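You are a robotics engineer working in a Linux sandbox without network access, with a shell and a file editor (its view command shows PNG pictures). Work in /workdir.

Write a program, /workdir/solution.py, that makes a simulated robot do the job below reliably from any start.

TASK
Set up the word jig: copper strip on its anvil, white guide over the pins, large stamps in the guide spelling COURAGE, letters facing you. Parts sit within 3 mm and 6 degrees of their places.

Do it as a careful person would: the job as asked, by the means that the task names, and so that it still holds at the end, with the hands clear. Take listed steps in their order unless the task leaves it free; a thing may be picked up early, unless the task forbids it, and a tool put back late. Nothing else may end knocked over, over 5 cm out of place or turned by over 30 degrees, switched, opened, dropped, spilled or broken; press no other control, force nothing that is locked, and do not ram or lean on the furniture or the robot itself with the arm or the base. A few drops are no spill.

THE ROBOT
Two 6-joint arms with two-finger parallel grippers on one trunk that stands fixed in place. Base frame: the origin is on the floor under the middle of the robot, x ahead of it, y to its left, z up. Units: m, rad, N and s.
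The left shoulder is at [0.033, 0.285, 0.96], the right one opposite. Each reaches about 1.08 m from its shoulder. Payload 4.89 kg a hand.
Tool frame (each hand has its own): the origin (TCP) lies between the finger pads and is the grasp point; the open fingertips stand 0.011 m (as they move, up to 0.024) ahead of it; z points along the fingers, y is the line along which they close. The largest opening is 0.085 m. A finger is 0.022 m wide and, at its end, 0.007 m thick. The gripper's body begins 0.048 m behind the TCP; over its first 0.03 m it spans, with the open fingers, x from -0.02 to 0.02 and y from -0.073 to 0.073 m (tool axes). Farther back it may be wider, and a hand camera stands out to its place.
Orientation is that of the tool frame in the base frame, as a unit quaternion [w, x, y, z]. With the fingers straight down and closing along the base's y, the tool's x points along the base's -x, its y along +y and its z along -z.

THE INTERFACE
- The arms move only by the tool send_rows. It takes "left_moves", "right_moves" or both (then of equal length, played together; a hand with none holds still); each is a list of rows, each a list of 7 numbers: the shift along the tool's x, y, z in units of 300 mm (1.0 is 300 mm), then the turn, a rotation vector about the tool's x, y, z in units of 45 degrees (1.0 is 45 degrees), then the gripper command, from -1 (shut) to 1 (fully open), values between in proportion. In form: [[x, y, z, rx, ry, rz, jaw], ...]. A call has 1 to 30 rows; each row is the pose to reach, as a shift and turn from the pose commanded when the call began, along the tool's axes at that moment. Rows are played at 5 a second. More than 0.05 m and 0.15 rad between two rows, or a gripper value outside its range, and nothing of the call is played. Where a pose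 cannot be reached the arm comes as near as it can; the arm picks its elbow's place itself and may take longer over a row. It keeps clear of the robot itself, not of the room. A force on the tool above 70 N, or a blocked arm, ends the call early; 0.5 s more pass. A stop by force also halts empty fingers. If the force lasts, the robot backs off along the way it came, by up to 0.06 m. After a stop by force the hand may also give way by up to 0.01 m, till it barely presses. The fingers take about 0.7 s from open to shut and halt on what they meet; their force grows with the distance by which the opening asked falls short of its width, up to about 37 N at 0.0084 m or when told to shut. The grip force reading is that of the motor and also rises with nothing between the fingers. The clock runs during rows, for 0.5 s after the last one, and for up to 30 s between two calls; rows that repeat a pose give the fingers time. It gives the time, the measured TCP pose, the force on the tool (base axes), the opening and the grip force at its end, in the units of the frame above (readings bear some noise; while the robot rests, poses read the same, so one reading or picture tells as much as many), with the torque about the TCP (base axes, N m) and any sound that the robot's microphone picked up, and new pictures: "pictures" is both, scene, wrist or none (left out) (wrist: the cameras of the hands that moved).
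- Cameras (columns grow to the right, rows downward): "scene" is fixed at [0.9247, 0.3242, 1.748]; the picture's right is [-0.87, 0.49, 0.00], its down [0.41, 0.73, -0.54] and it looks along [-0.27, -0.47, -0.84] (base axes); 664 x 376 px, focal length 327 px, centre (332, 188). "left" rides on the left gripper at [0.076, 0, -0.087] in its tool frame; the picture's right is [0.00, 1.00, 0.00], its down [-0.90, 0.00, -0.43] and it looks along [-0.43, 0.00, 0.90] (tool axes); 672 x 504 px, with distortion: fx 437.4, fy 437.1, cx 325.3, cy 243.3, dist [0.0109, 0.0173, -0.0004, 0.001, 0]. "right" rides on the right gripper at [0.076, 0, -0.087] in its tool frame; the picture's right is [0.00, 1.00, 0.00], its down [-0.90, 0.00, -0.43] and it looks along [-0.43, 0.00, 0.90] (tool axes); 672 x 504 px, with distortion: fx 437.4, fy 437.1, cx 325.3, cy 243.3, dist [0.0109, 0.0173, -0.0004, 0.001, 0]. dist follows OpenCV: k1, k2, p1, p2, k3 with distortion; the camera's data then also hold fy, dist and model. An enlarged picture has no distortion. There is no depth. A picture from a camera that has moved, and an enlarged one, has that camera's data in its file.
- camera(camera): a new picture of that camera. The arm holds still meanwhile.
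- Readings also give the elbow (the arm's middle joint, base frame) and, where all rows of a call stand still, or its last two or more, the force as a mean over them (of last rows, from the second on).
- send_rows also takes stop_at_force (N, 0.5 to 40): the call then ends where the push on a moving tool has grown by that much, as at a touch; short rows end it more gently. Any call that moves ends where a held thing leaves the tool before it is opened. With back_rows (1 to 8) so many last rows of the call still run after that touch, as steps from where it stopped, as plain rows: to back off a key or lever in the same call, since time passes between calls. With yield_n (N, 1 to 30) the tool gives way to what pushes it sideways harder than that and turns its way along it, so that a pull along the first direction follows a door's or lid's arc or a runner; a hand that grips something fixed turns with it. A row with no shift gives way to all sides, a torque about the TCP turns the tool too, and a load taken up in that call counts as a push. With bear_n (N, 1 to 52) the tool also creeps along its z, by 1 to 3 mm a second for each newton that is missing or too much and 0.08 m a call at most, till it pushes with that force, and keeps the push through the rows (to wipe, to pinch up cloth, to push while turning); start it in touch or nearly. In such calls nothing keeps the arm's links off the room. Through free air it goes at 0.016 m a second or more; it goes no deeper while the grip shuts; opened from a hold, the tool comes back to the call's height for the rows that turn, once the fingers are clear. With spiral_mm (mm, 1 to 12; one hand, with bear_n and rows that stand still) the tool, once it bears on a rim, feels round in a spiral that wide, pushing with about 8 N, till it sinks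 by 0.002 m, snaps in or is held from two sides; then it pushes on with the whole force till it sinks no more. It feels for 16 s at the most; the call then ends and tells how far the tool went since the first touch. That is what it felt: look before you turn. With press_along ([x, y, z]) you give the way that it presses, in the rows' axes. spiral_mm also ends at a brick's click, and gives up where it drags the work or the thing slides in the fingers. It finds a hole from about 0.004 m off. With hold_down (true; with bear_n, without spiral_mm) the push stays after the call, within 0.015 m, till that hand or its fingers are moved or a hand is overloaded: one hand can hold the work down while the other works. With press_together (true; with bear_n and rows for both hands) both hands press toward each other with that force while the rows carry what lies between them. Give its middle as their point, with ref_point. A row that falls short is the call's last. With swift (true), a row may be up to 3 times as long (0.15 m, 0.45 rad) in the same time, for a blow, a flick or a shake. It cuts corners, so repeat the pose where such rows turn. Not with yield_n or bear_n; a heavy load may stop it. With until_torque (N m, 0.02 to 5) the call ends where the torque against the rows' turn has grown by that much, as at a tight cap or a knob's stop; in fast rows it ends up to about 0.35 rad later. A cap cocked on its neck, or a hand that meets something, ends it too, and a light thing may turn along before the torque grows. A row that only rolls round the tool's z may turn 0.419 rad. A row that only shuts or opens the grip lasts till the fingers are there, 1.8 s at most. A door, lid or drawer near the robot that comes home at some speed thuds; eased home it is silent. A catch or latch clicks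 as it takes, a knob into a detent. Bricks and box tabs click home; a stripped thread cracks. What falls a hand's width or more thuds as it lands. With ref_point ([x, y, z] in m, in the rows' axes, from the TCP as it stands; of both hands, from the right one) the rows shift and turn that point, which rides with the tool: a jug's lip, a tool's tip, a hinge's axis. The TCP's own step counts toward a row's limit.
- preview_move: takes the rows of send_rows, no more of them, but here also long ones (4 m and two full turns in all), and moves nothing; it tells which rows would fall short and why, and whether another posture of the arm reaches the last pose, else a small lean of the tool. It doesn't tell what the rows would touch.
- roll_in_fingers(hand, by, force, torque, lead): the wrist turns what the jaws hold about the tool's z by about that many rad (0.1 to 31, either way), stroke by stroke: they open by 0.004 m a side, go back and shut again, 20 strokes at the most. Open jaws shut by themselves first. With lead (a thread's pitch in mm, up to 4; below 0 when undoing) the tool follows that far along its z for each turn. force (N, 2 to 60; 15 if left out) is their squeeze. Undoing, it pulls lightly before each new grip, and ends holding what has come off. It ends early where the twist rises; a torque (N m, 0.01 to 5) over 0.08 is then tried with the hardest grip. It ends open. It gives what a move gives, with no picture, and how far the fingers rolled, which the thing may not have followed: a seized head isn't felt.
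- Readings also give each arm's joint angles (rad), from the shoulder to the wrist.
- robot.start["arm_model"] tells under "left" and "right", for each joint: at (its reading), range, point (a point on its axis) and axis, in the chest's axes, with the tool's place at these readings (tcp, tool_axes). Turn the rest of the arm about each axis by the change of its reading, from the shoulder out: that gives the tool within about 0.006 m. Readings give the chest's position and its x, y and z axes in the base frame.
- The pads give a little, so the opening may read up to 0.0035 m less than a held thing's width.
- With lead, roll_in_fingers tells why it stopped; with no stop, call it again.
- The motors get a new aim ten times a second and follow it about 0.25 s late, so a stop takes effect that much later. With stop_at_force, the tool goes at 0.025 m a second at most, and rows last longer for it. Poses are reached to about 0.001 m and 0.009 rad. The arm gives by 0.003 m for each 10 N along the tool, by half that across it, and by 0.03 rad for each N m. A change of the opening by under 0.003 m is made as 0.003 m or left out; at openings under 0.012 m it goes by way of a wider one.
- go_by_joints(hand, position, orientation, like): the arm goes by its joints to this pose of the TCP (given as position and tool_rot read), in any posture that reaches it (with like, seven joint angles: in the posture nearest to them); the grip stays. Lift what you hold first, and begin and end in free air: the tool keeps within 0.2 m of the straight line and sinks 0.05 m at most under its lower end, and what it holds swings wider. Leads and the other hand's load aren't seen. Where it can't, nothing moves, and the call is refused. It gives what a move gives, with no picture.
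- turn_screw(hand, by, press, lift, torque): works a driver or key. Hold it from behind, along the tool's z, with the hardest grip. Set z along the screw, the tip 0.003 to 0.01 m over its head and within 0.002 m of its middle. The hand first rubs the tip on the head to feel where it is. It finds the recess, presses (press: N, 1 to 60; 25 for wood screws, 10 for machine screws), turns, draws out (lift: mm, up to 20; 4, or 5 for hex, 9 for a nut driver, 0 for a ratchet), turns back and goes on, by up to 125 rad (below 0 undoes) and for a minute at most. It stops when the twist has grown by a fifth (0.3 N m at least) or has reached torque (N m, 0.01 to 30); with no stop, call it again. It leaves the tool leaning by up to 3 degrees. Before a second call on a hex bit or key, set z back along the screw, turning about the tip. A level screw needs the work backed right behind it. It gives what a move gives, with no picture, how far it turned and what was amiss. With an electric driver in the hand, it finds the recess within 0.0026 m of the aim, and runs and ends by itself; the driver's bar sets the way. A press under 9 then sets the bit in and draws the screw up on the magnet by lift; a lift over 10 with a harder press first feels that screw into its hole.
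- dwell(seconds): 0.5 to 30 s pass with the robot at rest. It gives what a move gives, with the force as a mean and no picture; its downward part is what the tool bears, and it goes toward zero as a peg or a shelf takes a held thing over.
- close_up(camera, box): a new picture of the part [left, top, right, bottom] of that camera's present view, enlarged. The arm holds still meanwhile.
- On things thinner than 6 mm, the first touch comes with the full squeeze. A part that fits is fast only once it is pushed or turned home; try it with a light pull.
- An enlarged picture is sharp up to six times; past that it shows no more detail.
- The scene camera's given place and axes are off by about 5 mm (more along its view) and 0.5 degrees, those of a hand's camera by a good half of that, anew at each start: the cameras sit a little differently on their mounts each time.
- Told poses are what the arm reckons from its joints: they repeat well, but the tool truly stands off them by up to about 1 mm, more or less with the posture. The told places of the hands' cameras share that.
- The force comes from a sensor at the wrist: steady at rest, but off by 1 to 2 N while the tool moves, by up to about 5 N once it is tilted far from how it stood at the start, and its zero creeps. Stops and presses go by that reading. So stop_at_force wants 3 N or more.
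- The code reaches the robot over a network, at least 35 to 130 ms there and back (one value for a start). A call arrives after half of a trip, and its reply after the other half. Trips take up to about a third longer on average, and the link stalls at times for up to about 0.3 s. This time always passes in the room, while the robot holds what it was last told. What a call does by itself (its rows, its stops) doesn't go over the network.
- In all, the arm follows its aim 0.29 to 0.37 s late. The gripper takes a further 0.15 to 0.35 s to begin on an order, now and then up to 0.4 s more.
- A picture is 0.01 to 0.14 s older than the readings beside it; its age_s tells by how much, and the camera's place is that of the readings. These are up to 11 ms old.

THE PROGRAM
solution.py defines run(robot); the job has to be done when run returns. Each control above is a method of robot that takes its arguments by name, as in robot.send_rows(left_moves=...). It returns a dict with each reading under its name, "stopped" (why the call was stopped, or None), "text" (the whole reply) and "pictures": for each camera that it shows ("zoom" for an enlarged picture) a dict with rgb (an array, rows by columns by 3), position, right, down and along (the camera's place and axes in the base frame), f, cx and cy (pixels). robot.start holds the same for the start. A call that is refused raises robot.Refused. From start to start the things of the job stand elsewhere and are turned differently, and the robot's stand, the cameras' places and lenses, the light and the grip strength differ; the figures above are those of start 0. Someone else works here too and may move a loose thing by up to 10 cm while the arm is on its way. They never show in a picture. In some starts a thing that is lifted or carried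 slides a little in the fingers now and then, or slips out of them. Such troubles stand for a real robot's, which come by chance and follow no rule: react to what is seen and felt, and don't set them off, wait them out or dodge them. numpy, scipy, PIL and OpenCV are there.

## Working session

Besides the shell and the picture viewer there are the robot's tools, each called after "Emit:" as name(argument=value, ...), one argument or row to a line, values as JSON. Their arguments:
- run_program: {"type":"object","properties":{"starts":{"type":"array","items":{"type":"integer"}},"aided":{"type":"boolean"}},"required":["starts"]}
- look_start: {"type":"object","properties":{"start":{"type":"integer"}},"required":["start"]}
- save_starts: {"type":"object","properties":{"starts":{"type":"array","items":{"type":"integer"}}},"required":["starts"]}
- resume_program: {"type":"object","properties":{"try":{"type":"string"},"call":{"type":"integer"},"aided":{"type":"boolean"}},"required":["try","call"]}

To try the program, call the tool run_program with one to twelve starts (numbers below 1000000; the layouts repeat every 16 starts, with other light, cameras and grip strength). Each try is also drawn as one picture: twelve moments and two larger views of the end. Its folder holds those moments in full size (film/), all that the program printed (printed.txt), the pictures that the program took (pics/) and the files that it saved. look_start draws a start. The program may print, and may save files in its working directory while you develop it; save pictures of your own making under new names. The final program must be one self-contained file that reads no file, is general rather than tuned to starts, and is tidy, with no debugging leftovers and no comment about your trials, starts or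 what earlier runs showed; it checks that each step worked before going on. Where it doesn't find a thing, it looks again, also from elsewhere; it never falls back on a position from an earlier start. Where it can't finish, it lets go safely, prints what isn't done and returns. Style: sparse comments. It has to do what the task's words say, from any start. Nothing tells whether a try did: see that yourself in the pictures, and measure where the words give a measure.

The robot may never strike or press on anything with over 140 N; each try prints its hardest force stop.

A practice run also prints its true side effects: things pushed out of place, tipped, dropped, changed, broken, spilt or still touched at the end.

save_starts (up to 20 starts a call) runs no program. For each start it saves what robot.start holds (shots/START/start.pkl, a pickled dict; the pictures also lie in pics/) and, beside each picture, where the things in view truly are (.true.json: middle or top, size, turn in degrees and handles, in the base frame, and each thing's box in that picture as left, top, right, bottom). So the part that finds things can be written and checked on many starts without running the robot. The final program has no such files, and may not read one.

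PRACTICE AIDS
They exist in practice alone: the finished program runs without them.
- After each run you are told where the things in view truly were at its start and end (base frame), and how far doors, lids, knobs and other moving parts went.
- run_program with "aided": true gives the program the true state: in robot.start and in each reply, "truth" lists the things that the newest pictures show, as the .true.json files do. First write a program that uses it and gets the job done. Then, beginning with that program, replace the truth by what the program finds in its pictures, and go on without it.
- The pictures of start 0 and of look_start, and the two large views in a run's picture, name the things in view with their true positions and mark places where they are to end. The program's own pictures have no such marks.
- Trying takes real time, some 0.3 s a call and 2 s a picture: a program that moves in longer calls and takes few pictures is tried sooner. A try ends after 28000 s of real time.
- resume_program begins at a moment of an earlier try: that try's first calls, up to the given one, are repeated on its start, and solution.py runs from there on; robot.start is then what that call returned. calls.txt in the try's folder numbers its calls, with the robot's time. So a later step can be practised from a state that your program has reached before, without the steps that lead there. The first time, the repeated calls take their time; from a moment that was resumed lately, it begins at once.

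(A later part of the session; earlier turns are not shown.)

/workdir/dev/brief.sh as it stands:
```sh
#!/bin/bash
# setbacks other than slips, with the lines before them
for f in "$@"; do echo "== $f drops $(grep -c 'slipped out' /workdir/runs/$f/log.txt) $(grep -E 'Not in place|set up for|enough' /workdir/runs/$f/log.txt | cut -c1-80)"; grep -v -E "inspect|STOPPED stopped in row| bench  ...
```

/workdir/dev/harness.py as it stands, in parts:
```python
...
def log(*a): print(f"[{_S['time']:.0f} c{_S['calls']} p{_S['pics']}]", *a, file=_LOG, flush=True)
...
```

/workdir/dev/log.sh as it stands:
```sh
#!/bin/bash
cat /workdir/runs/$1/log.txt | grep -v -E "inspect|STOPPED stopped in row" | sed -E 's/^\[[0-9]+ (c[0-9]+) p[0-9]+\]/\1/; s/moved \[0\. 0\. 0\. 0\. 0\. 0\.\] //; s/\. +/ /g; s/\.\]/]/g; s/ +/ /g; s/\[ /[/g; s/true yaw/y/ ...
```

Emit:
run_program(
  starts=[89,90,91,92,93,94],
  aided=true,
)

```text
start 89: the program ran to its end; ended at 305 s after 148 calls; force stops 0; side effects: none; picture: runs/031_start89/film.png
truly, at the start (base frame, m): copper strip middle [0.69, -0.258, 0.822], turned -90.0 degrees; stamp guide middle [0.795, -0.05, 0.821], turned -90.0 degrees; large letter stamp middle [0.78, 0.174, 0.846], turned -90.0 degrees; large letter stamp middle [0.78, -0.242, 0.846], turned -90.0 degrees; large letter stamp middle [0.78, -0.306, 0.846], turned -90.0 degrees; large letter stamp middle [0.78, -0.274, 0.846], turned -90.0 degrees; large letter stamp middle [0.78, 0.206, 0.846], turned -90.0 degrees; large letter stamp middle [0.78, 0.11, 0.846], turned -90.0 degrees; large letter stamp middle [0.78, 0.142, 0.846], turned -90.0 degrees; word jig middle [0.695, -0.05, 0.842], turned -90.0 degrees; finished cuff bracelet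 middle [0.902, 0.251, 0.803], turned -10.0 degrees; blue work board middle [0.735, -0.05, 0.815], turned -90.0 degrees; brass key tag middle [0.895, 0.35, 0.801], turned -85.0 degrees; small letter stamp middle [0.915, 0.053, 0.803], turned -96.0 degrees; spare letter stamp middle [0.78, -0.21, 0.846], turned -90.0 degrees; small letter stamp middle [0.92, 0.021, 0.803], turned -82.0 degrees
truly, at the end (base frame, m): copper strip middle [0.695, -0.049, 0.838], turned -90.0 degrees; stamp guide middle [0.695, -0.05, 0.857], turned -90.0 degrees; large letter stamp middle [0.78, 0.174, 0.846], turned -90.0 degrees; large letter stamp middle [0.78, -0.242, 0.846], turned -90.0 degrees; large letter stamp middle [0.78, -0.306, 0.846], turned -90.0 degrees; large letter stamp middle [0.78, -0.274, 0.846], turned -90.0 degrees; large letter stamp middle [0.78, 0.206, 0.846], turned -90.0 degrees; large letter stamp middle [0.78, 0.11, 0.846], turned -90.0 degrees; large letter stamp middle [0.78, 0.142, 0.846], turned -90.0 degrees; word jig middle [0.695, -0.05, 0.842], turned -90.0 degrees; blue work board middle [0.735, -0.05, 0.815], turned -90.0 degrees; spare letter stamp middle [0.78, -0.21, 0.846], turned -90.0 degrees; silverware drawer middle [0.805, -0.05, 0.674], slid to 0.0 (shut 0.0, open 0.33); small letter stamp middle [0.92, 0.021, 0.803], turned -82.0 degrees; small letter stamp middle [0.915, 0.053, 0.803], turned -96.0 degrees; heart stamp middle [0.945, -0.007, 0.803], turned -87.0 degrees
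truly, parts that move: silver blank length turns from 0 (shut) to 75 (open) degrees: 0 at the start, 0 to 0 on the way, 0 at the end; silverware drawer slides from 0 (shut) to 330 (open) mm: 0 at the start, 0 to 0 on the way, 0 at the end; tool drawer slides from 0 (shut) to 330 (open) mm: 0 at the start, 0 to 0 on the way, 0 at the end
Setback: the strip slipped out of the fingers.
enough

start 90: the program ran to its end; ended at 450 s after 209 calls; force stops 0; side effects: none; picture: runs/031_start90/film.png
truly, at the start (base frame, m): copper strip middle [0.74, -0.108, 0.822], turned -90.0 degrees; stamp guide middle [0.845, 0.1, 0.821], turned -90.0 degrees; large letter stamp middle [0.83, 0.324, 0.846], turned -90.0 degrees; large letter stamp middle [0.83, -0.092, 0.846], turned -90.0 degrees; large letter stamp middle [0.83, -0.156, 0.846], turned -90.0 degrees; large letter stamp middle [0.83, -0.124, 0.846], turned -90.0 degrees; large letter stamp middle [0.83, 0.356, 0.846], turned -90.0 degrees; large letter stamp middle [0.83, 0.26, 0.846], turned -90.0 degrees; large letter stamp middle [0.83, 0.292, 0.846], turned -90.0 degrees; spare letter stamp middle [0.83, -0.06, 0.846], turned -90.0 degrees; word jig middle [0.745, 0.1, 0.842], turned -90.0 degrees; blue work board middle [0.785, 0.1, 0.815], turned -90.0 degrees
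truly, at the end (base frame, m): copper strip middle [0.745, 0.1, 0.838], turned -90.0 degrees; stamp guide middle [0.745, 0.1, 0.857], turned -90.0 degrees; large letter stamp middle [0.83, 0.324, 0.846], turned -90.0 degrees; large letter stamp middle [0.83, -0.092, 0.846], turned -90.0 degrees; large letter stamp middle [0.83, -0.156, 0.846], turned -90.0 degrees; large letter stamp middle [0.83, -0.124, 0.846], turned -90.0 degrees; large letter stamp middle [0.83, 0.356, 0.846], turned -90.0 degrees; large letter stamp middle [0.83, 0.26, 0.846], turned -90.0 degrees; large letter stamp middle [0.83, 0.292, 0.846], turned -90.0 degrees; word jig middle [0.745, 0.1, 0.842], turned -90.0 degrees; blue work board middle [0.785, 0.1, 0.815], turned -90.0 degrees; spare letter stamp middle [0.83, -0.06, 0.846], turned -90.0 degrees; small letter stamp middle [0.97, 0.171, 0.803], turned -82.0 degrees; silverware drawer middle [0.855, 0.1, 0.674], slid to 0.0 (shut 0.0, open 0.33); small letter stamp middle [0.965, 0.203, 0.803], turned -96.0 degrees; heart stamp middle [0.995, 0.143, 0.803], turned -87.0 degrees
truly, parts that move: silverware drawer slides from 0 (shut) to 330 (open) mm: 0 at the start, 0 to 0 on the way, 0 at the end; silver blank length turns from 0 (shut) to 75 (open) degrees: 0 at the start, 0 to 0 on the way, 0 at the end; tool drawer slides from 0 (shut) to 330 (open) mm: 0 at the start, 0 to 0 on the way, 0 at the end
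Setback: the strip slipped out of the fingers.
Setback: the guide slipped out of the fingers.
enough

start 91: the program ran to its end; ended at 505 s after 246 calls; force stops 0; side effects: none; picture: runs/031_start91/film.png
truly, at the start (base frame, m): copper strip middle [0.79, -0.108, 0.822], turned -90.0 degrees; stamp guide middle [0.895, 0.1, 0.821], turned -90.0 degrees; large letter stamp middle [0.88, 0.324, 0.846], turned -90.0 degrees; large letter stamp middle [0.88, -0.092, 0.846], turned -90.0 degrees; large letter stamp middle [0.88, -0.156, 0.846], turned -90.0 degrees; large letter stamp middle [0.88, -0.124, 0.846], turned -90.0 degrees; large letter stamp middle [0.88, 0.356, 0.846], turned -90.0 degrees; large letter stamp middle [0.88, 0.26, 0.846], turned -90.0 degrees; large letter stamp middle [0.88, 0.292, 0.846], turned -90.0 degrees; spare letter stamp middle [0.88, -0.06, 0.846], turned -90.0 degrees
truly, at the end (base frame, m): copper strip middle [0.795, 0.1, 0.838], turned 90.0 degrees; stamp guide middle [0.795, 0.1, 0.857], turned -90.0 degrees; large letter stamp middle [0.88, 0.324, 0.846], turned -90.0 degrees; large letter stamp middle [0.88, -0.092, 0.846], turned -90.0 degrees; large letter stamp middle [0.88, -0.156, 0.846], turned -90.0 degrees; large letter stamp middle [0.88, -0.124, 0.846], turned -90.0 degrees; large letter stamp middle [0.88, 0.356, 0.846], turned -90.0 degrees; large letter stamp middle [0.88, 0.26, 0.846], turned -90.0 degrees; large letter stamp middle [0.88, 0.292, 0.846], turned -90.0 degrees; word jig middle [0.795, 0.1, 0.842], turned -90.0 degrees; blue work board middle [0.835, 0.1, 0.815], turned -90.0 degrees; spare letter stamp middle [0.88, -0.06, 0.846], turned -90.0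 degrees; small letter stamp middle [1.02, 0.171, 0.803], turned -82.0 degrees; silverware drawer middle [0.905, 0.1, 0.674], slid to 0.0 (shut 0.0, open 0.33); small letter stamp middle [1.015, 0.203, 0.803], turned -96.0 degrees; heart stamp middle [1.045, 0.143, 0.803], turned -87.0 degrees
truly, parts that move: silverware drawer slides from 0 (shut) to 330 (open) mm: 0 at the start, 0 to 0 on the way, 0 at the end; silver blank length turns from 0 (shut) to 75 (open) degrees: 0 at the start, 0 to 0 on the way, 0 at the end; tool drawer slides from 0 (shut) to 330 (open) mm: 0 at the start, 0 to 0 on the way, 0 at the end
Setback: the strip slipped out of the fingers.
Setback: the right arm didn't get where it was sent.
Setback: the guide slipped out of the fingers.
enough

start 92: the program ran to its end; ended at 371 s after 180 calls; force stops 0; side effects: none; picture: runs/031_start92/film.png
truly, at the start (base frame, m): copper strip middle [0.69, -0.158, 0.822], turned -90.0 degrees; stamp guide middle [0.795, 0.05, 0.821], turned -90.0 degrees; large letter stamp middle [0.78, 0.274, 0.846], turned -90.0 degrees; large letter stamp middle [0.78, -0.142, 0.846], turned -90.0 degrees; large letter stamp middle [0.78, -0.206, 0.846], turned -90.0 degrees; large letter stamp middle [0.78, -0.174, 0.846], turned -90.0 degrees; large letter stamp middle [0.78, 0.306, 0.846], turned -90.0 degrees; large letter stamp middle [0.78, 0.21, 0.846], turned -90.0 degrees; large letter stamp middle [0.78, 0.242, 0.846], turned -90.0 degrees; spare letter stamp middle [0.78, -0.11, 0.846], turned -90.0 degrees; word jig middle [0.695, 0.05, 0.842], turned -90.0 degrees; blue work board middle [0.735, 0.05, 0.815], turned -90.0 degrees
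truly, at the end (base frame, m): copper strip middle [0.758, -0.08, 0.81], turned -171.0 degrees; stamp guide middle [0.795, 0.05, 0.821], turned -90.0 degrees; large letter stamp middle [0.78, 0.274, 0.846], turned -90.0 degrees; large letter stamp middle [0.78, -0.142, 0.846], turned -90.0 degrees; large letter stamp middle [0.78, -0.206, 0.846], turned -90.0 degrees; large letter stamp middle [0.78, -0.174, 0.846], turned -90.0 degrees; large letter stamp middle [0.78, 0.306, 0.846], turned -90.0 degrees; large letter stamp middle [0.78, 0.21, 0.846], turned -90.0 degrees; large letter stamp middle [0.78, 0.242, 0.846], turned -90.0 degrees
truly, parts that move: silverware drawer slides from 0 (shut) to 330 (open) mm: 0 at the start, 0 to 0 on the way, 0 at the end; silver blank length turns from 0 (shut) to 75 (open) degrees: 0 at the start, 0 to 0 on the way, 0 at the end; tool drawer slides from 0 (shut) to 330 (open) mm: 0 at the start, 0 to 0 on the way, 0 at the end
Setback: the strip slipped out of the fingers.
Setback: the strip slipped out of the fingers.
Setback: there is no way to take the strip.
Setback: there is no way to take the strip.
Setback: there is no way to take the strip.
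Not in place: the strip, the guide, C, O, U, R, A, G, E.

start 93: the program ran to its end; ended at 374 s after 178 calls; force stops 0; side effects: none; picture: runs/031_start93/film.png
truly, at the start (base frame, m): copper strip middle [0.69, -0.258, 0.822], turned -90.0 degrees; stamp guide middle [0.795, -0.05, 0.821], turned -90.0 degrees; large letter stamp middle [0.78, 0.174, 0.846], turned -90.0 degrees; large letter stamp middle [0.78, -0.242, 0.846], turned -90.0 degrees; large letter stamp middle [0.78, -0.306, 0.846], turned -90.0 degrees; large letter stamp middle [0.78, -0.274, 0.846], turned -90.0 degrees; large letter stamp middle [0.78, 0.206, 0.846], turned -90.0 degrees; large letter stamp middle [0.78, 0.11, 0.846], turned -90.0 degrees; large letter stamp middle [0.78, 0.142, 0.846], turned -90.0 degrees; spare letter stamp middle [0.78, -0.21, 0.846], turned -90.0 degrees; word jig middle [0.695, -0.05, 0.842], turned -90.0 degrees; finished cuff bracelet middle [0.902, 0.25, 0.803], turned -10.0 degrees; blue work board middle [0.735, -0.05, 0.815], turned -90.0 degrees; brass key tag middle [0.895, 0.35, 0.801], turned -85.0 degrees
truly, at the end (base frame, m): stamp guide middle [0.695, -0.05, 0.857], turned -90.0 degrees; large letter stamp middle [0.78, 0.174, 0.846], turned -90.0 degrees; large letter stamp middle [0.78, -0.242, 0.846], turned -90.0 degrees; large letter stamp middle [0.78, -0.306, 0.846], turned -90.0 degrees; large letter stamp middle [0.78, -0.274, 0.846], turned -90.0 degrees; large letter stamp middle [0.78, 0.206, 0.846], turned -90.0 degrees; large letter stamp middle [0.78, 0.11, 0.846], turned -90.0 degrees; large letter stamp middle [0.78, 0.142, 0.846], turned -90.0 degrees; word jig middle [0.695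, -0.05, 0.842], turned -90.0 degrees; blue work board middle [0.735, -0.05, 0.815], turned -90.0 degrees; spare letter stamp middle [0.78, -0.21, 0.846], turned -90.0 degrees; small letter stamp middle [0.92, 0.021, 0.803], turned -82.0 degrees; small letter stamp middle [0.915, 0.053, 0.803], turned -96.0 degrees; silverware drawer middle [0.805, -0.05, 0.674], slid to 0.0 (shut 0.0, open 0.33); heart stamp middle [0.945, -0.007, 0.803], turned -87.0 degrees; notebook page middle [0.966, -0.118, 0.811], its own corners [[0.864, -0.043, 0.811], [0.862, -0.189, 0.811], [1.067, -0.193, 0.811], [1.069, -0.047, 0.811]], 100% lying open
truly, parts that move: silverware drawer slides from 0 (shut) to 330 (open) mm: 0 at the start, 0 to 0 on the way, 0 at the end; silver blank length turns from 0 (shut) to 75 (open) degrees: 0 at the start, 0 to 0 on the way, 0 at the end; tool drawer slides from 0 (shut) to 330 (open) mm: 0 at the start, 0 to 0 on the way, 0 at the end
Setback: the strip slipped out of the fingers.
Setback: the guide slipped out of the fingers.
enough

start 94: the program ran to its end; ended at 374 s after 170 calls; force stops 0; side effects: none; picture: runs/031_start94/film.png
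truly, at the start (base frame, m): copper strip middle [0.74, -0.108, 0.822], turned -90.0 degrees; stamp guide middle [0.845, 0.1, 0.821], turned -90.0 degrees; large letter stamp middle [0.83, 0.324, 0.846], turned -90.0 degrees; large letter stamp middle [0.83, -0.092, 0.846], turned -90.0 degrees; large letter stamp middle [0.83, -0.156, 0.846], turned -90.0 degrees; large letter stamp middle [0.83, -0.124, 0.846], turned -90.0 degrees; large letter stamp middle [0.83, 0.356, 0.846], turned -90.0 degrees; large letter stamp middle [0.83, 0.26, 0.846], turned -90.0 degrees; large letter stamp middle [0.83, 0.292, 0.846], turned -90.0 degrees; spare letter stamp middle [0.83, -0.06, 0.846], turned -90.0 degrees; word jig middle [0.745, 0.1, 0.842], turned -90.0 degrees; finished cuff bracelet middle [0.952, 0.4, 0.803], turned -10.0 degrees; brass key tag middle [0.945, 0.5, 0.801], turned -85.0 degrees; blue work board middle [0.785, 0.1, 0.815], turned -90.0 degrees
truly, at the end (base frame, m): copper strip middle [0.745, 0.101, 0.838], turned 90.0 degrees; stamp guide middle [0.745, 0.1, 0.857], turned -90.0 degrees; large letter stamp middle [0.83, 0.324, 0.846], turned -90.0 degrees; large letter stamp middle [0.83, -0.092, 0.846], turned -90.0 degrees; large letter stamp middle [0.83, -0.156, 0.846], turned -90.0 degrees; large letter stamp middle [0.83, -0.124, 0.846], turned -90.0 degrees; large letter stamp middle [0.83, 0.356, 0.846], turned -90.0 degrees; large letter stamp middle [0.83, 0.26, 0.846], turned -90.0 degrees; large letter stamp middle [0.83, 0.292, 0.846], turned -90.0 degrees; word jig middle [0.745, 0.1, 0.842], turned -90.0 degrees; blue work board middle [0.785, 0.1, 0.815], turned -90.0 degrees; spare letter stamp middle [0.83, -0.06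, 0.846], turned -90.0 degrees; silverware drawer middle [0.855, 0.1, 0.674], slid to 0.0 (shut 0.0, open 0.33); notebook page middle [1.016, 0.032, 0.811], its own corners [[0.915, 0.107, 0.811], [0.912, -0.039, 0.811], [1.117, -0.043, 0.811], [1.119, 0.103, 0.811]], 100% lying open; spiral notebook middle [1.019, 0.035, 0.807], turned 89.0 degrees; silver blank length middle [1.04, 0.306, 0.801], turned to 0.0 degrees (shut 0.0, open 75.0)
truly, parts that move: silverware drawer slides from 0 (shut) to 330 (open) mm: 0 at the start, 0 to 0 on the way, 0 at the end; silver blank length turns from 0 (shut) to 75 (open) degrees: 0 at the start, 0 to 0 on the way, 0 at the end; silver blank length turns from 0 (shut) to 75 (open) degrees: 0 at the start, 0 to 0 on the way, 0 at the end; silver blank length turns from 0 (shut) to 75 (open) degrees: 0 at the start, 0 to 0 on the way, 0 at the end; tool drawer slides from 0 (shut) to 330 (open) mm: 0 at the start, 0 to 0 on the way, 0 at the end
Setback: the strip slipped out of the fingers.
Setback: the guide slipped out of the fingers.
enough
```

```bash
cd /workdir; dev/log.sh 031_start92 | head -50; echo; B=4 dev/brief.sh 031_start91 | head -30; grep -n "TEXT" runs/031_start91/log.txt | cut -c1-330
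```

```text
c17 bench [695 50 843] r[-0 0 -0] err[0.2 -0.2 0.6] y -90.0 tilt 0 support 0.68 0.7 [array([-1.6, 0.3, 0.5, -0.1, -0 , -0.2]), array([-2.1, -0.6, -5 , 0.1, -0.1, 0.1])]
c17 candidates guide 0.56@1 0.30@49 0.28@43 0.28@51
c25 examine guide True fit0.83 from [795 50 821] to [795 50 822] r[-0 0 -0] err[0.3 0.1 0.6] y -90.0 tilt 0 axis [0 100 -0]
c25 candidates strip 0.68@0 0.47@22 0.10@185 0.09@199
c35 examine strip True fit0.93 from [690 -158 822] to [690 -158 823] r[-0 2 -0] err[-0.4 0.1 0.8] y -90.0 tilt 0 axis [0 100 -0]
c53 plan strip right cost 2.9 open 31 depth 7 z [-4 -18 -98] cam [0 -98 18] tip [-0 -0 -4.1] goal [695 50 838] 0.2s
c58 confirm strip True n174 s0.73>0.90 moved [0.3 -0.7 -0.4 0.5 -0.3 0.1] [690 -159 822] r[0 2 -0] err[-0.1 -0.7 0.4] y -90.0 tilt 0
c62 INJECTED DROP strip
[154 c66] >>> Setback: the strip slipped out of the fingers.
c81 bench s0.76 [0 0] s0.72 [0 0]
c81 confirm guide True n951 s0.75>0.80 moved [0 -0.5 -0.2 0.1 -0.4 0 ] [795 50 821] r[0 -0 -0] err[0.3 -0.4 0.4] y -90.0 tilt 0
c81 candidates strip 0.72@0 0.35@50 0.30@25 0.22@62
c90 examine strip True fit0.96 from [721 -158 810] to [721 -158 811] r[0 2 3] err[-0 -0.4 0.7] y -87.0 tilt 180 axis [-4 100 0]
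c98 plan strip right cost 10.0 open 22 depth 2 z [-1 -61 -79] cam [6 -79 61] tip [0 25.8 8.3] goal [695 50 838] 4.2s
c101 confirm strip True n174 s0.84>0.93 moved [0.2 0.7 0.2 -0.4 -0.1 -0 ] [721 -158 811] r[-0 2 3] err[0.1 0.3 0.9] y -87.0 tilt 180
c103 felt 4 short by [0.5 0.1 3.5]
[249 c112] >>> Setback: the strip slipped out of the fingers.
c123 bench s0.81 [0 0] s0.69 [0 0]
c123 confirm guide True n1097 s0.78>0.78 [795 50 821] r[0 -0 -0] err[0.3 -0.4 0.4] y -90.0 tilt 0
c123 candidates strip 0.69@1 0.18@145 0.12@148 0.12@145
c131 examine strip True fit0.90 from [758 -81 810] to [758 -81 810] r[0 -1 -81] err[0.1 -0.7 -0.2] y -171.0 tilt 180 axis [99 15 1]
c139 plan strip none 1.6s
c139 plan strip none 1.8s
[300 c139] >>> Setback: there is no way to take the strip.
c148 bench s0.81 [0 0] s0.68 [0 0]
c148 confirm guide True n1100 s0.78>0.78 [795 50 821] r[0 -0 -0] err[0.3 -0.4 0.4] y -90.0 tilt 0
c148 confirm strip True n503 s0.78>0.89 moved [0.3 0 -0 -0.3 -0.4 0.1] [758 -81 810] r[-1 -1 -81] err[0.1 -1 -0.2] y -171.0 tilt 180
c157 plan strip none 1.3s
c157 plan strip none 1.6s
[330 c157] >>> Setback: there is no way to take the strip.
c166 bench s0.81 [0 0] s0.69 [0 0]
c166 confirm guide True n1107 s0.79>0.79 [795 50 821] r[0 -0 -0] err[0.3 -0.4 0.4] y -90.0 tilt 0
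c166 confirm strip True n504 s0.90>0.90 [758 -81 810] r[-1 -1 -81] err[0.1 -1 -0.2] y -171.0 tilt 180
c175 plan strip none 2.0s
c175 plan strip none 1.6s
[360 c175] >>> Setback: there is no way to take the strip.
[371 c180] >>> Not in place: the strip, the guide, C, O, U, R, A, G, E.
c180 end 482s real, cpu 97

== 031_start91 drops 2 [505 c246] >>> enough
c20 bench [796 100 840] r[0 -0 -0] err[0.5 -0 -1.7] y -90.0 tilt 0 support 0.67 0.64 [array([0.5, 2 , 0.4, -0.3, -0.2, -0.2]), array([1.3, 0.9, -6.3, 0 , 0 , 0.2])]
c20 candidates guide 0.56@2 0.28@55 0.25@46 0.24@39
c28 examine guide True fit0.86 from [896 100 819] to [896 100 819] r[-0 -0 -0] err[0.7 0.4 -1.6] y -90.0 tilt 0 axis [0 100 -0]
c28 candidates strip 0.70@241 0.61@2 0.48@22 0.27@184
c36 examine strip False fit0.85 from [772 132 821] to [770 107 818] r[1 35 1] err[-19.8 215.4 -3.6] y -90.0 tilt 0 axis [-0 100 2]
c46 examine strip True fit0.93 from [790 -108 820] to [790 -107 821] r[-0 0 -0] err[-0 0.5 -1.3] y -90.0 tilt 0 axis [0 100 -1]
c65 plan strip left cost 2.9 open 31 depth 7 z [-0 -18 -98] cam [0 98 -18] tip [-0 -0 -4.1] goal [796 100 836] 0.3s
c68 confirm strip True n174 s0.70>0.88 moved [0.3 0.1 -0.5 0.5 -0 0.2] [790 -107 820] r[0 0 0] err[0.2 0.6 -1.8] y -90.0 tilt 0
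c74 INJECTED DROP strip
[176 c78] >>> Setback: the strip slipped out of the fingers.
--
c112 plan strip right cost 3.5 open 31 depth 7 z [-0 -10 -100] cam [2 -99 10] tip [-0 0 -2.2] goal [796 100 836] 0.4s
c115 confirm strip True n165 s0.86>0.91 moved [0.2 -0 0.2 0 -0.1 -0 ] [795 -74 827] r[14 0 1] err[-0 0 -0.9] y -89.0 tilt 14
c123 TEXT ['right hand out of reach, approached as far as the arm can: row 13 (row 13: joint 3 at its end (1 is at the shoulder); short by 0.005 m and 0.0 rad)']
c124 TEXT ['right hand out of reach, approached as far as the arm can: row 2 (row 2: joint 3 at its end (1 is at the shoulder); short by 0.003 m and 0.052 rad)']
c124 lag right 33 rows [98.5 172.4] [849 -7 921]
c125 TEXT ['right hand out of reach, approached as far as the arm can: row 2 (row 2: joint 3 at its end (1 is at the shoulder); short by 0.003 m and 0.052 rad)']
c125 lag right 33 rows [94.9 164.6] [848 -3 920]
c126 TEXT ['right hand out of reach, approached as far as the arm can: row 3 (row 3: joint 3 at its end (1 is at the shoulder); short by 0.005 m and 0.105 rad)']
c126 lag right 31 rows [89.6 153.8] [846 2 921]
c127 TEXT ['right hand out of reach, approached as far as the arm can: row 3 (row 3: joint 3 at its end (1 is at the shoulder); short by 0.005 m and 0.105 rad)']
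c127 lag right 29 rows [84 142.4] [845 8 920]
[274 c127] >>> Setback: the right arm didn't get where it was sent.
--
20:[269 c123 p39] TEXT ['right hand out of reach, approached as far as the arm can: row 13 (row 13: joint 3 at its end (1 is at the shoulder); short by 0.005 m and 0.0 rad)']
21:[270 c124 p39] TEXT ['right hand out of reach, approached as far as the arm can: row 2 (row 2: joint 3 at its end (1 is at the shoulder); short by 0.003 m and 0.052 rad)']
23:[272 c125 p39] TEXT ['right hand out of reach, approached as far as the arm can: row 2 (row 2: joint 3 at its end (1 is at the shoulder); short by 0.003 m and 0.052 rad)']
25:[273 c126 p39] TEXT ['right hand out of reach, approached as far as the arm can: row 3 (row 3: joint 3 at its end (1 is at the shoulder); short by 0.005 m and 0.105 rad)']
27:[274 c127 p39] TEXT ['right hand out of reach, approached as far as the arm can: row 3 (row 3: joint 3 at its end (1 is at the shoulder); short by 0.005 m and 0.105 rad)']
```

View /workdir/runs/031_start92/film.png

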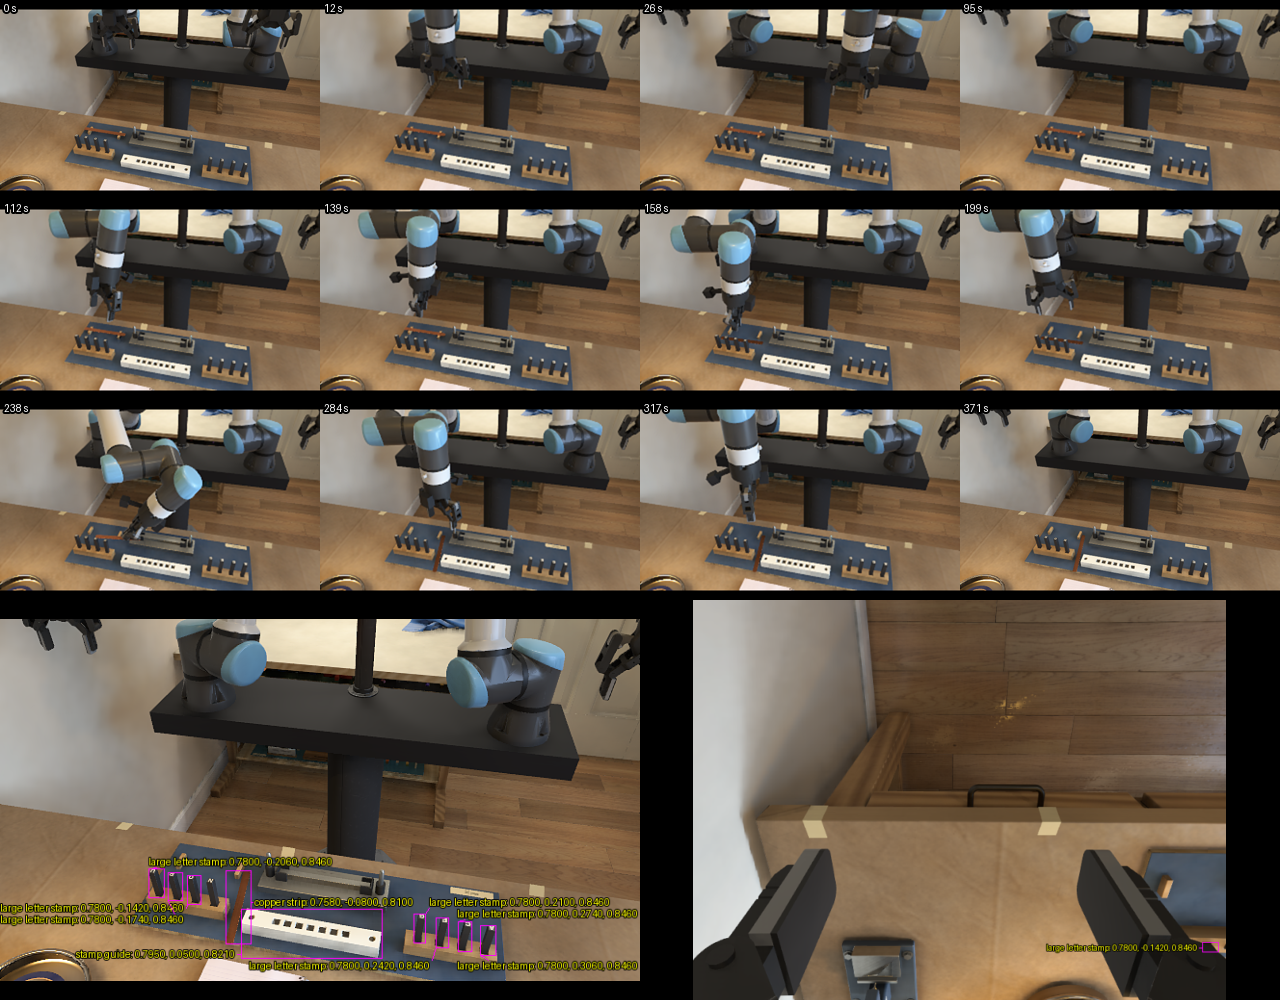

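```bash
cd /workdir && python - <<'E'
import glob,re,collections
real=collections.Counter(); starts=0; firsts=collections.Counter(); full=0
for d in sorted(glob.glob('runs/0*')):
    try: L=open(d+'/log.txt').read().split('\n')
    except: continue
    if any('resumed' in l for l in L): continue
    starts+=1; inj=False; lifts=0; mine=[]
    for i,l in enumerate(L):
        if 'INJECTED' in l: inj=True
        if re.search(r'\] plan \w+ .*cost',l): lifts+=1; last=l
        m=re.search(r'the (\w+) slipped out',l)
        if m:
            if not inj: real[m[1]]+=1; mine.append(f"{m[1]}#{lifts}"+('(flat)' if 'depth 2 ' in last else ''))
            inj=False
    if mine: print(d[5:],lifts,mine)
print(starts,real)
print('flat pinches')
for d in sorted(glob.glob('runs/0*')):
    try: L=open(d+'/log.txt').read().split('\n')
    except: continue
    for i,l in enumerate(L):
        if 'plan strip' in l and 'depth 2 ' in l:
            nxt=next((x for x in L[i+1:] if 'Setback' in x or 'plan ' in x or 'enough' in x),'')
            print(d[5:],re.search(r'cost \S+',l)[0],re.search(r'tip \[.*?\]',l)[0],'->',re.sub(r'\[.*?\] ','',nxt,count=1)[:60])
E
```

```text
009_start0 13 ['stamp#13']
011_start23 10 ['stamp#4']
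011_start30 15 ['stamp#6']
013_start41 2 ['strip#1']
013_start42 10 ['stamp#5']
017_start45 12 ['strip#2(flat)']
020_start46 3 ['strip#1(flat)']
021_start52 5 ['strip#2(flat)']
023_start62 11 ['stamp#7', 'stamp#8', 'stamp#11']
023_start64 11 ['stamp#9', 'stamp#11']
024_start69 11 ['guide#2']
028_start74 7 ['stamp#4']
029_start79 26 ['stamp#9', 'stamp#10', 'stamp#18']
029_start80 13 ['stamp#7']
030_start87 22 ['guide#2', 'stamp#9', 'stamp#20']
030_start88 20 ['stamp#14', 'stamp#18']
031_start92 2 ['strip#2(flat)']
73 Counter({'stamp': 18, 'strip': 5, 'guide': 2})
flat pinches
013_start41 cost 5.0/7.3 tip [ -0.  -12.9  -1. ] -> >>> Setback: the fingers didn't close on the strip.
017_start45 cost 8.8 tip [ 0.  12.9  7. ] -> >>> Setback: the strip slipped out of the fingers.
017_start45 cost 8.6 tip [  0.  -25.8   7. ] -> plan guide  right cost 0.5 open 48 depth 18 z [   1.    0. -
017_start47 cost 11.4 tip [ -0.  -38.7  10.5] -> >>> Setback: the fingers didn't close on the strip.
017_start47 cost 11.4 tip [ -0.  -38.7  10.5] -> plan guide  left cost 0.5 open 48 depth 18 z [  -0.   -0. -1
017_start50 cost 8.1 tip [ -0.  -12.9   7. ] -> >>> Setback: the fingers didn't close on the strip.
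017_start50 cost 8.2 tip [-0.  0.  7.] -> plan guide  right cost 0.5 open 48 depth 18 z [ 31.   0. -95
020_start46 cost 13.5 tip [  0.  -51.6  10.5] -> >>> Setback: the strip slipped out of the fingers.
020_start46 cost 12.9 tip [ -0.  -51.6  10.5] -> >>> Setback: the fingers didn't close on the strip.
020_start46 cost 11.7 tip [ -0.  -38.7   8.3] -> >>> enough
021_start52 cost 8.2 tip [ 0. -0.  7.] -> >>> Setback: the strip slipped out of the fingers.
021_start53 cost 16.2 tip [  0.  -64.5  10.5] -> plan strip  right cost 3.0 open 31 depth 7 z [  -1.    0. -1
021_start54 cost 8.1 tip [  0.  -12.9   7. ] -> plan guide  left cost 0.6 open 48 depth 18 z [ -0. -34. -94.
021_start56 cost 8.1 tip [ -0.  -12.9   7. ] -> plan guide  left cost 0.5 open 48 depth 18 z [   0.    0. -1
031_start89 cost 8.1 tip [ -0.  -12.9   7. ] -> plan guide  right cost 0.5 open 48 depth 18 z [  -0.    0. -
031_start90 cost 16.2 tip [  0.  -64.5  10.5] -> plan strip  left cost 2.9 open 31 depth 7 z [ -2. -17. -98.]
031_start92 cost 10.0 tip [ 0.  25.8  8.3] -> >>> Setback: the strip slipped out of the fingers.
031_start93 cost 8.1 tip [ -0.  -12.9   7. ] -> plan guide  right cost 0.5 open 48 depth 18 z [   0.    0. -
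031_start94 cost 8.1 tip [  0.  -12.9   7. ] -> plan guide  left cost 0.5 open 48 depth 18 z [  -0.   -0. -1
```

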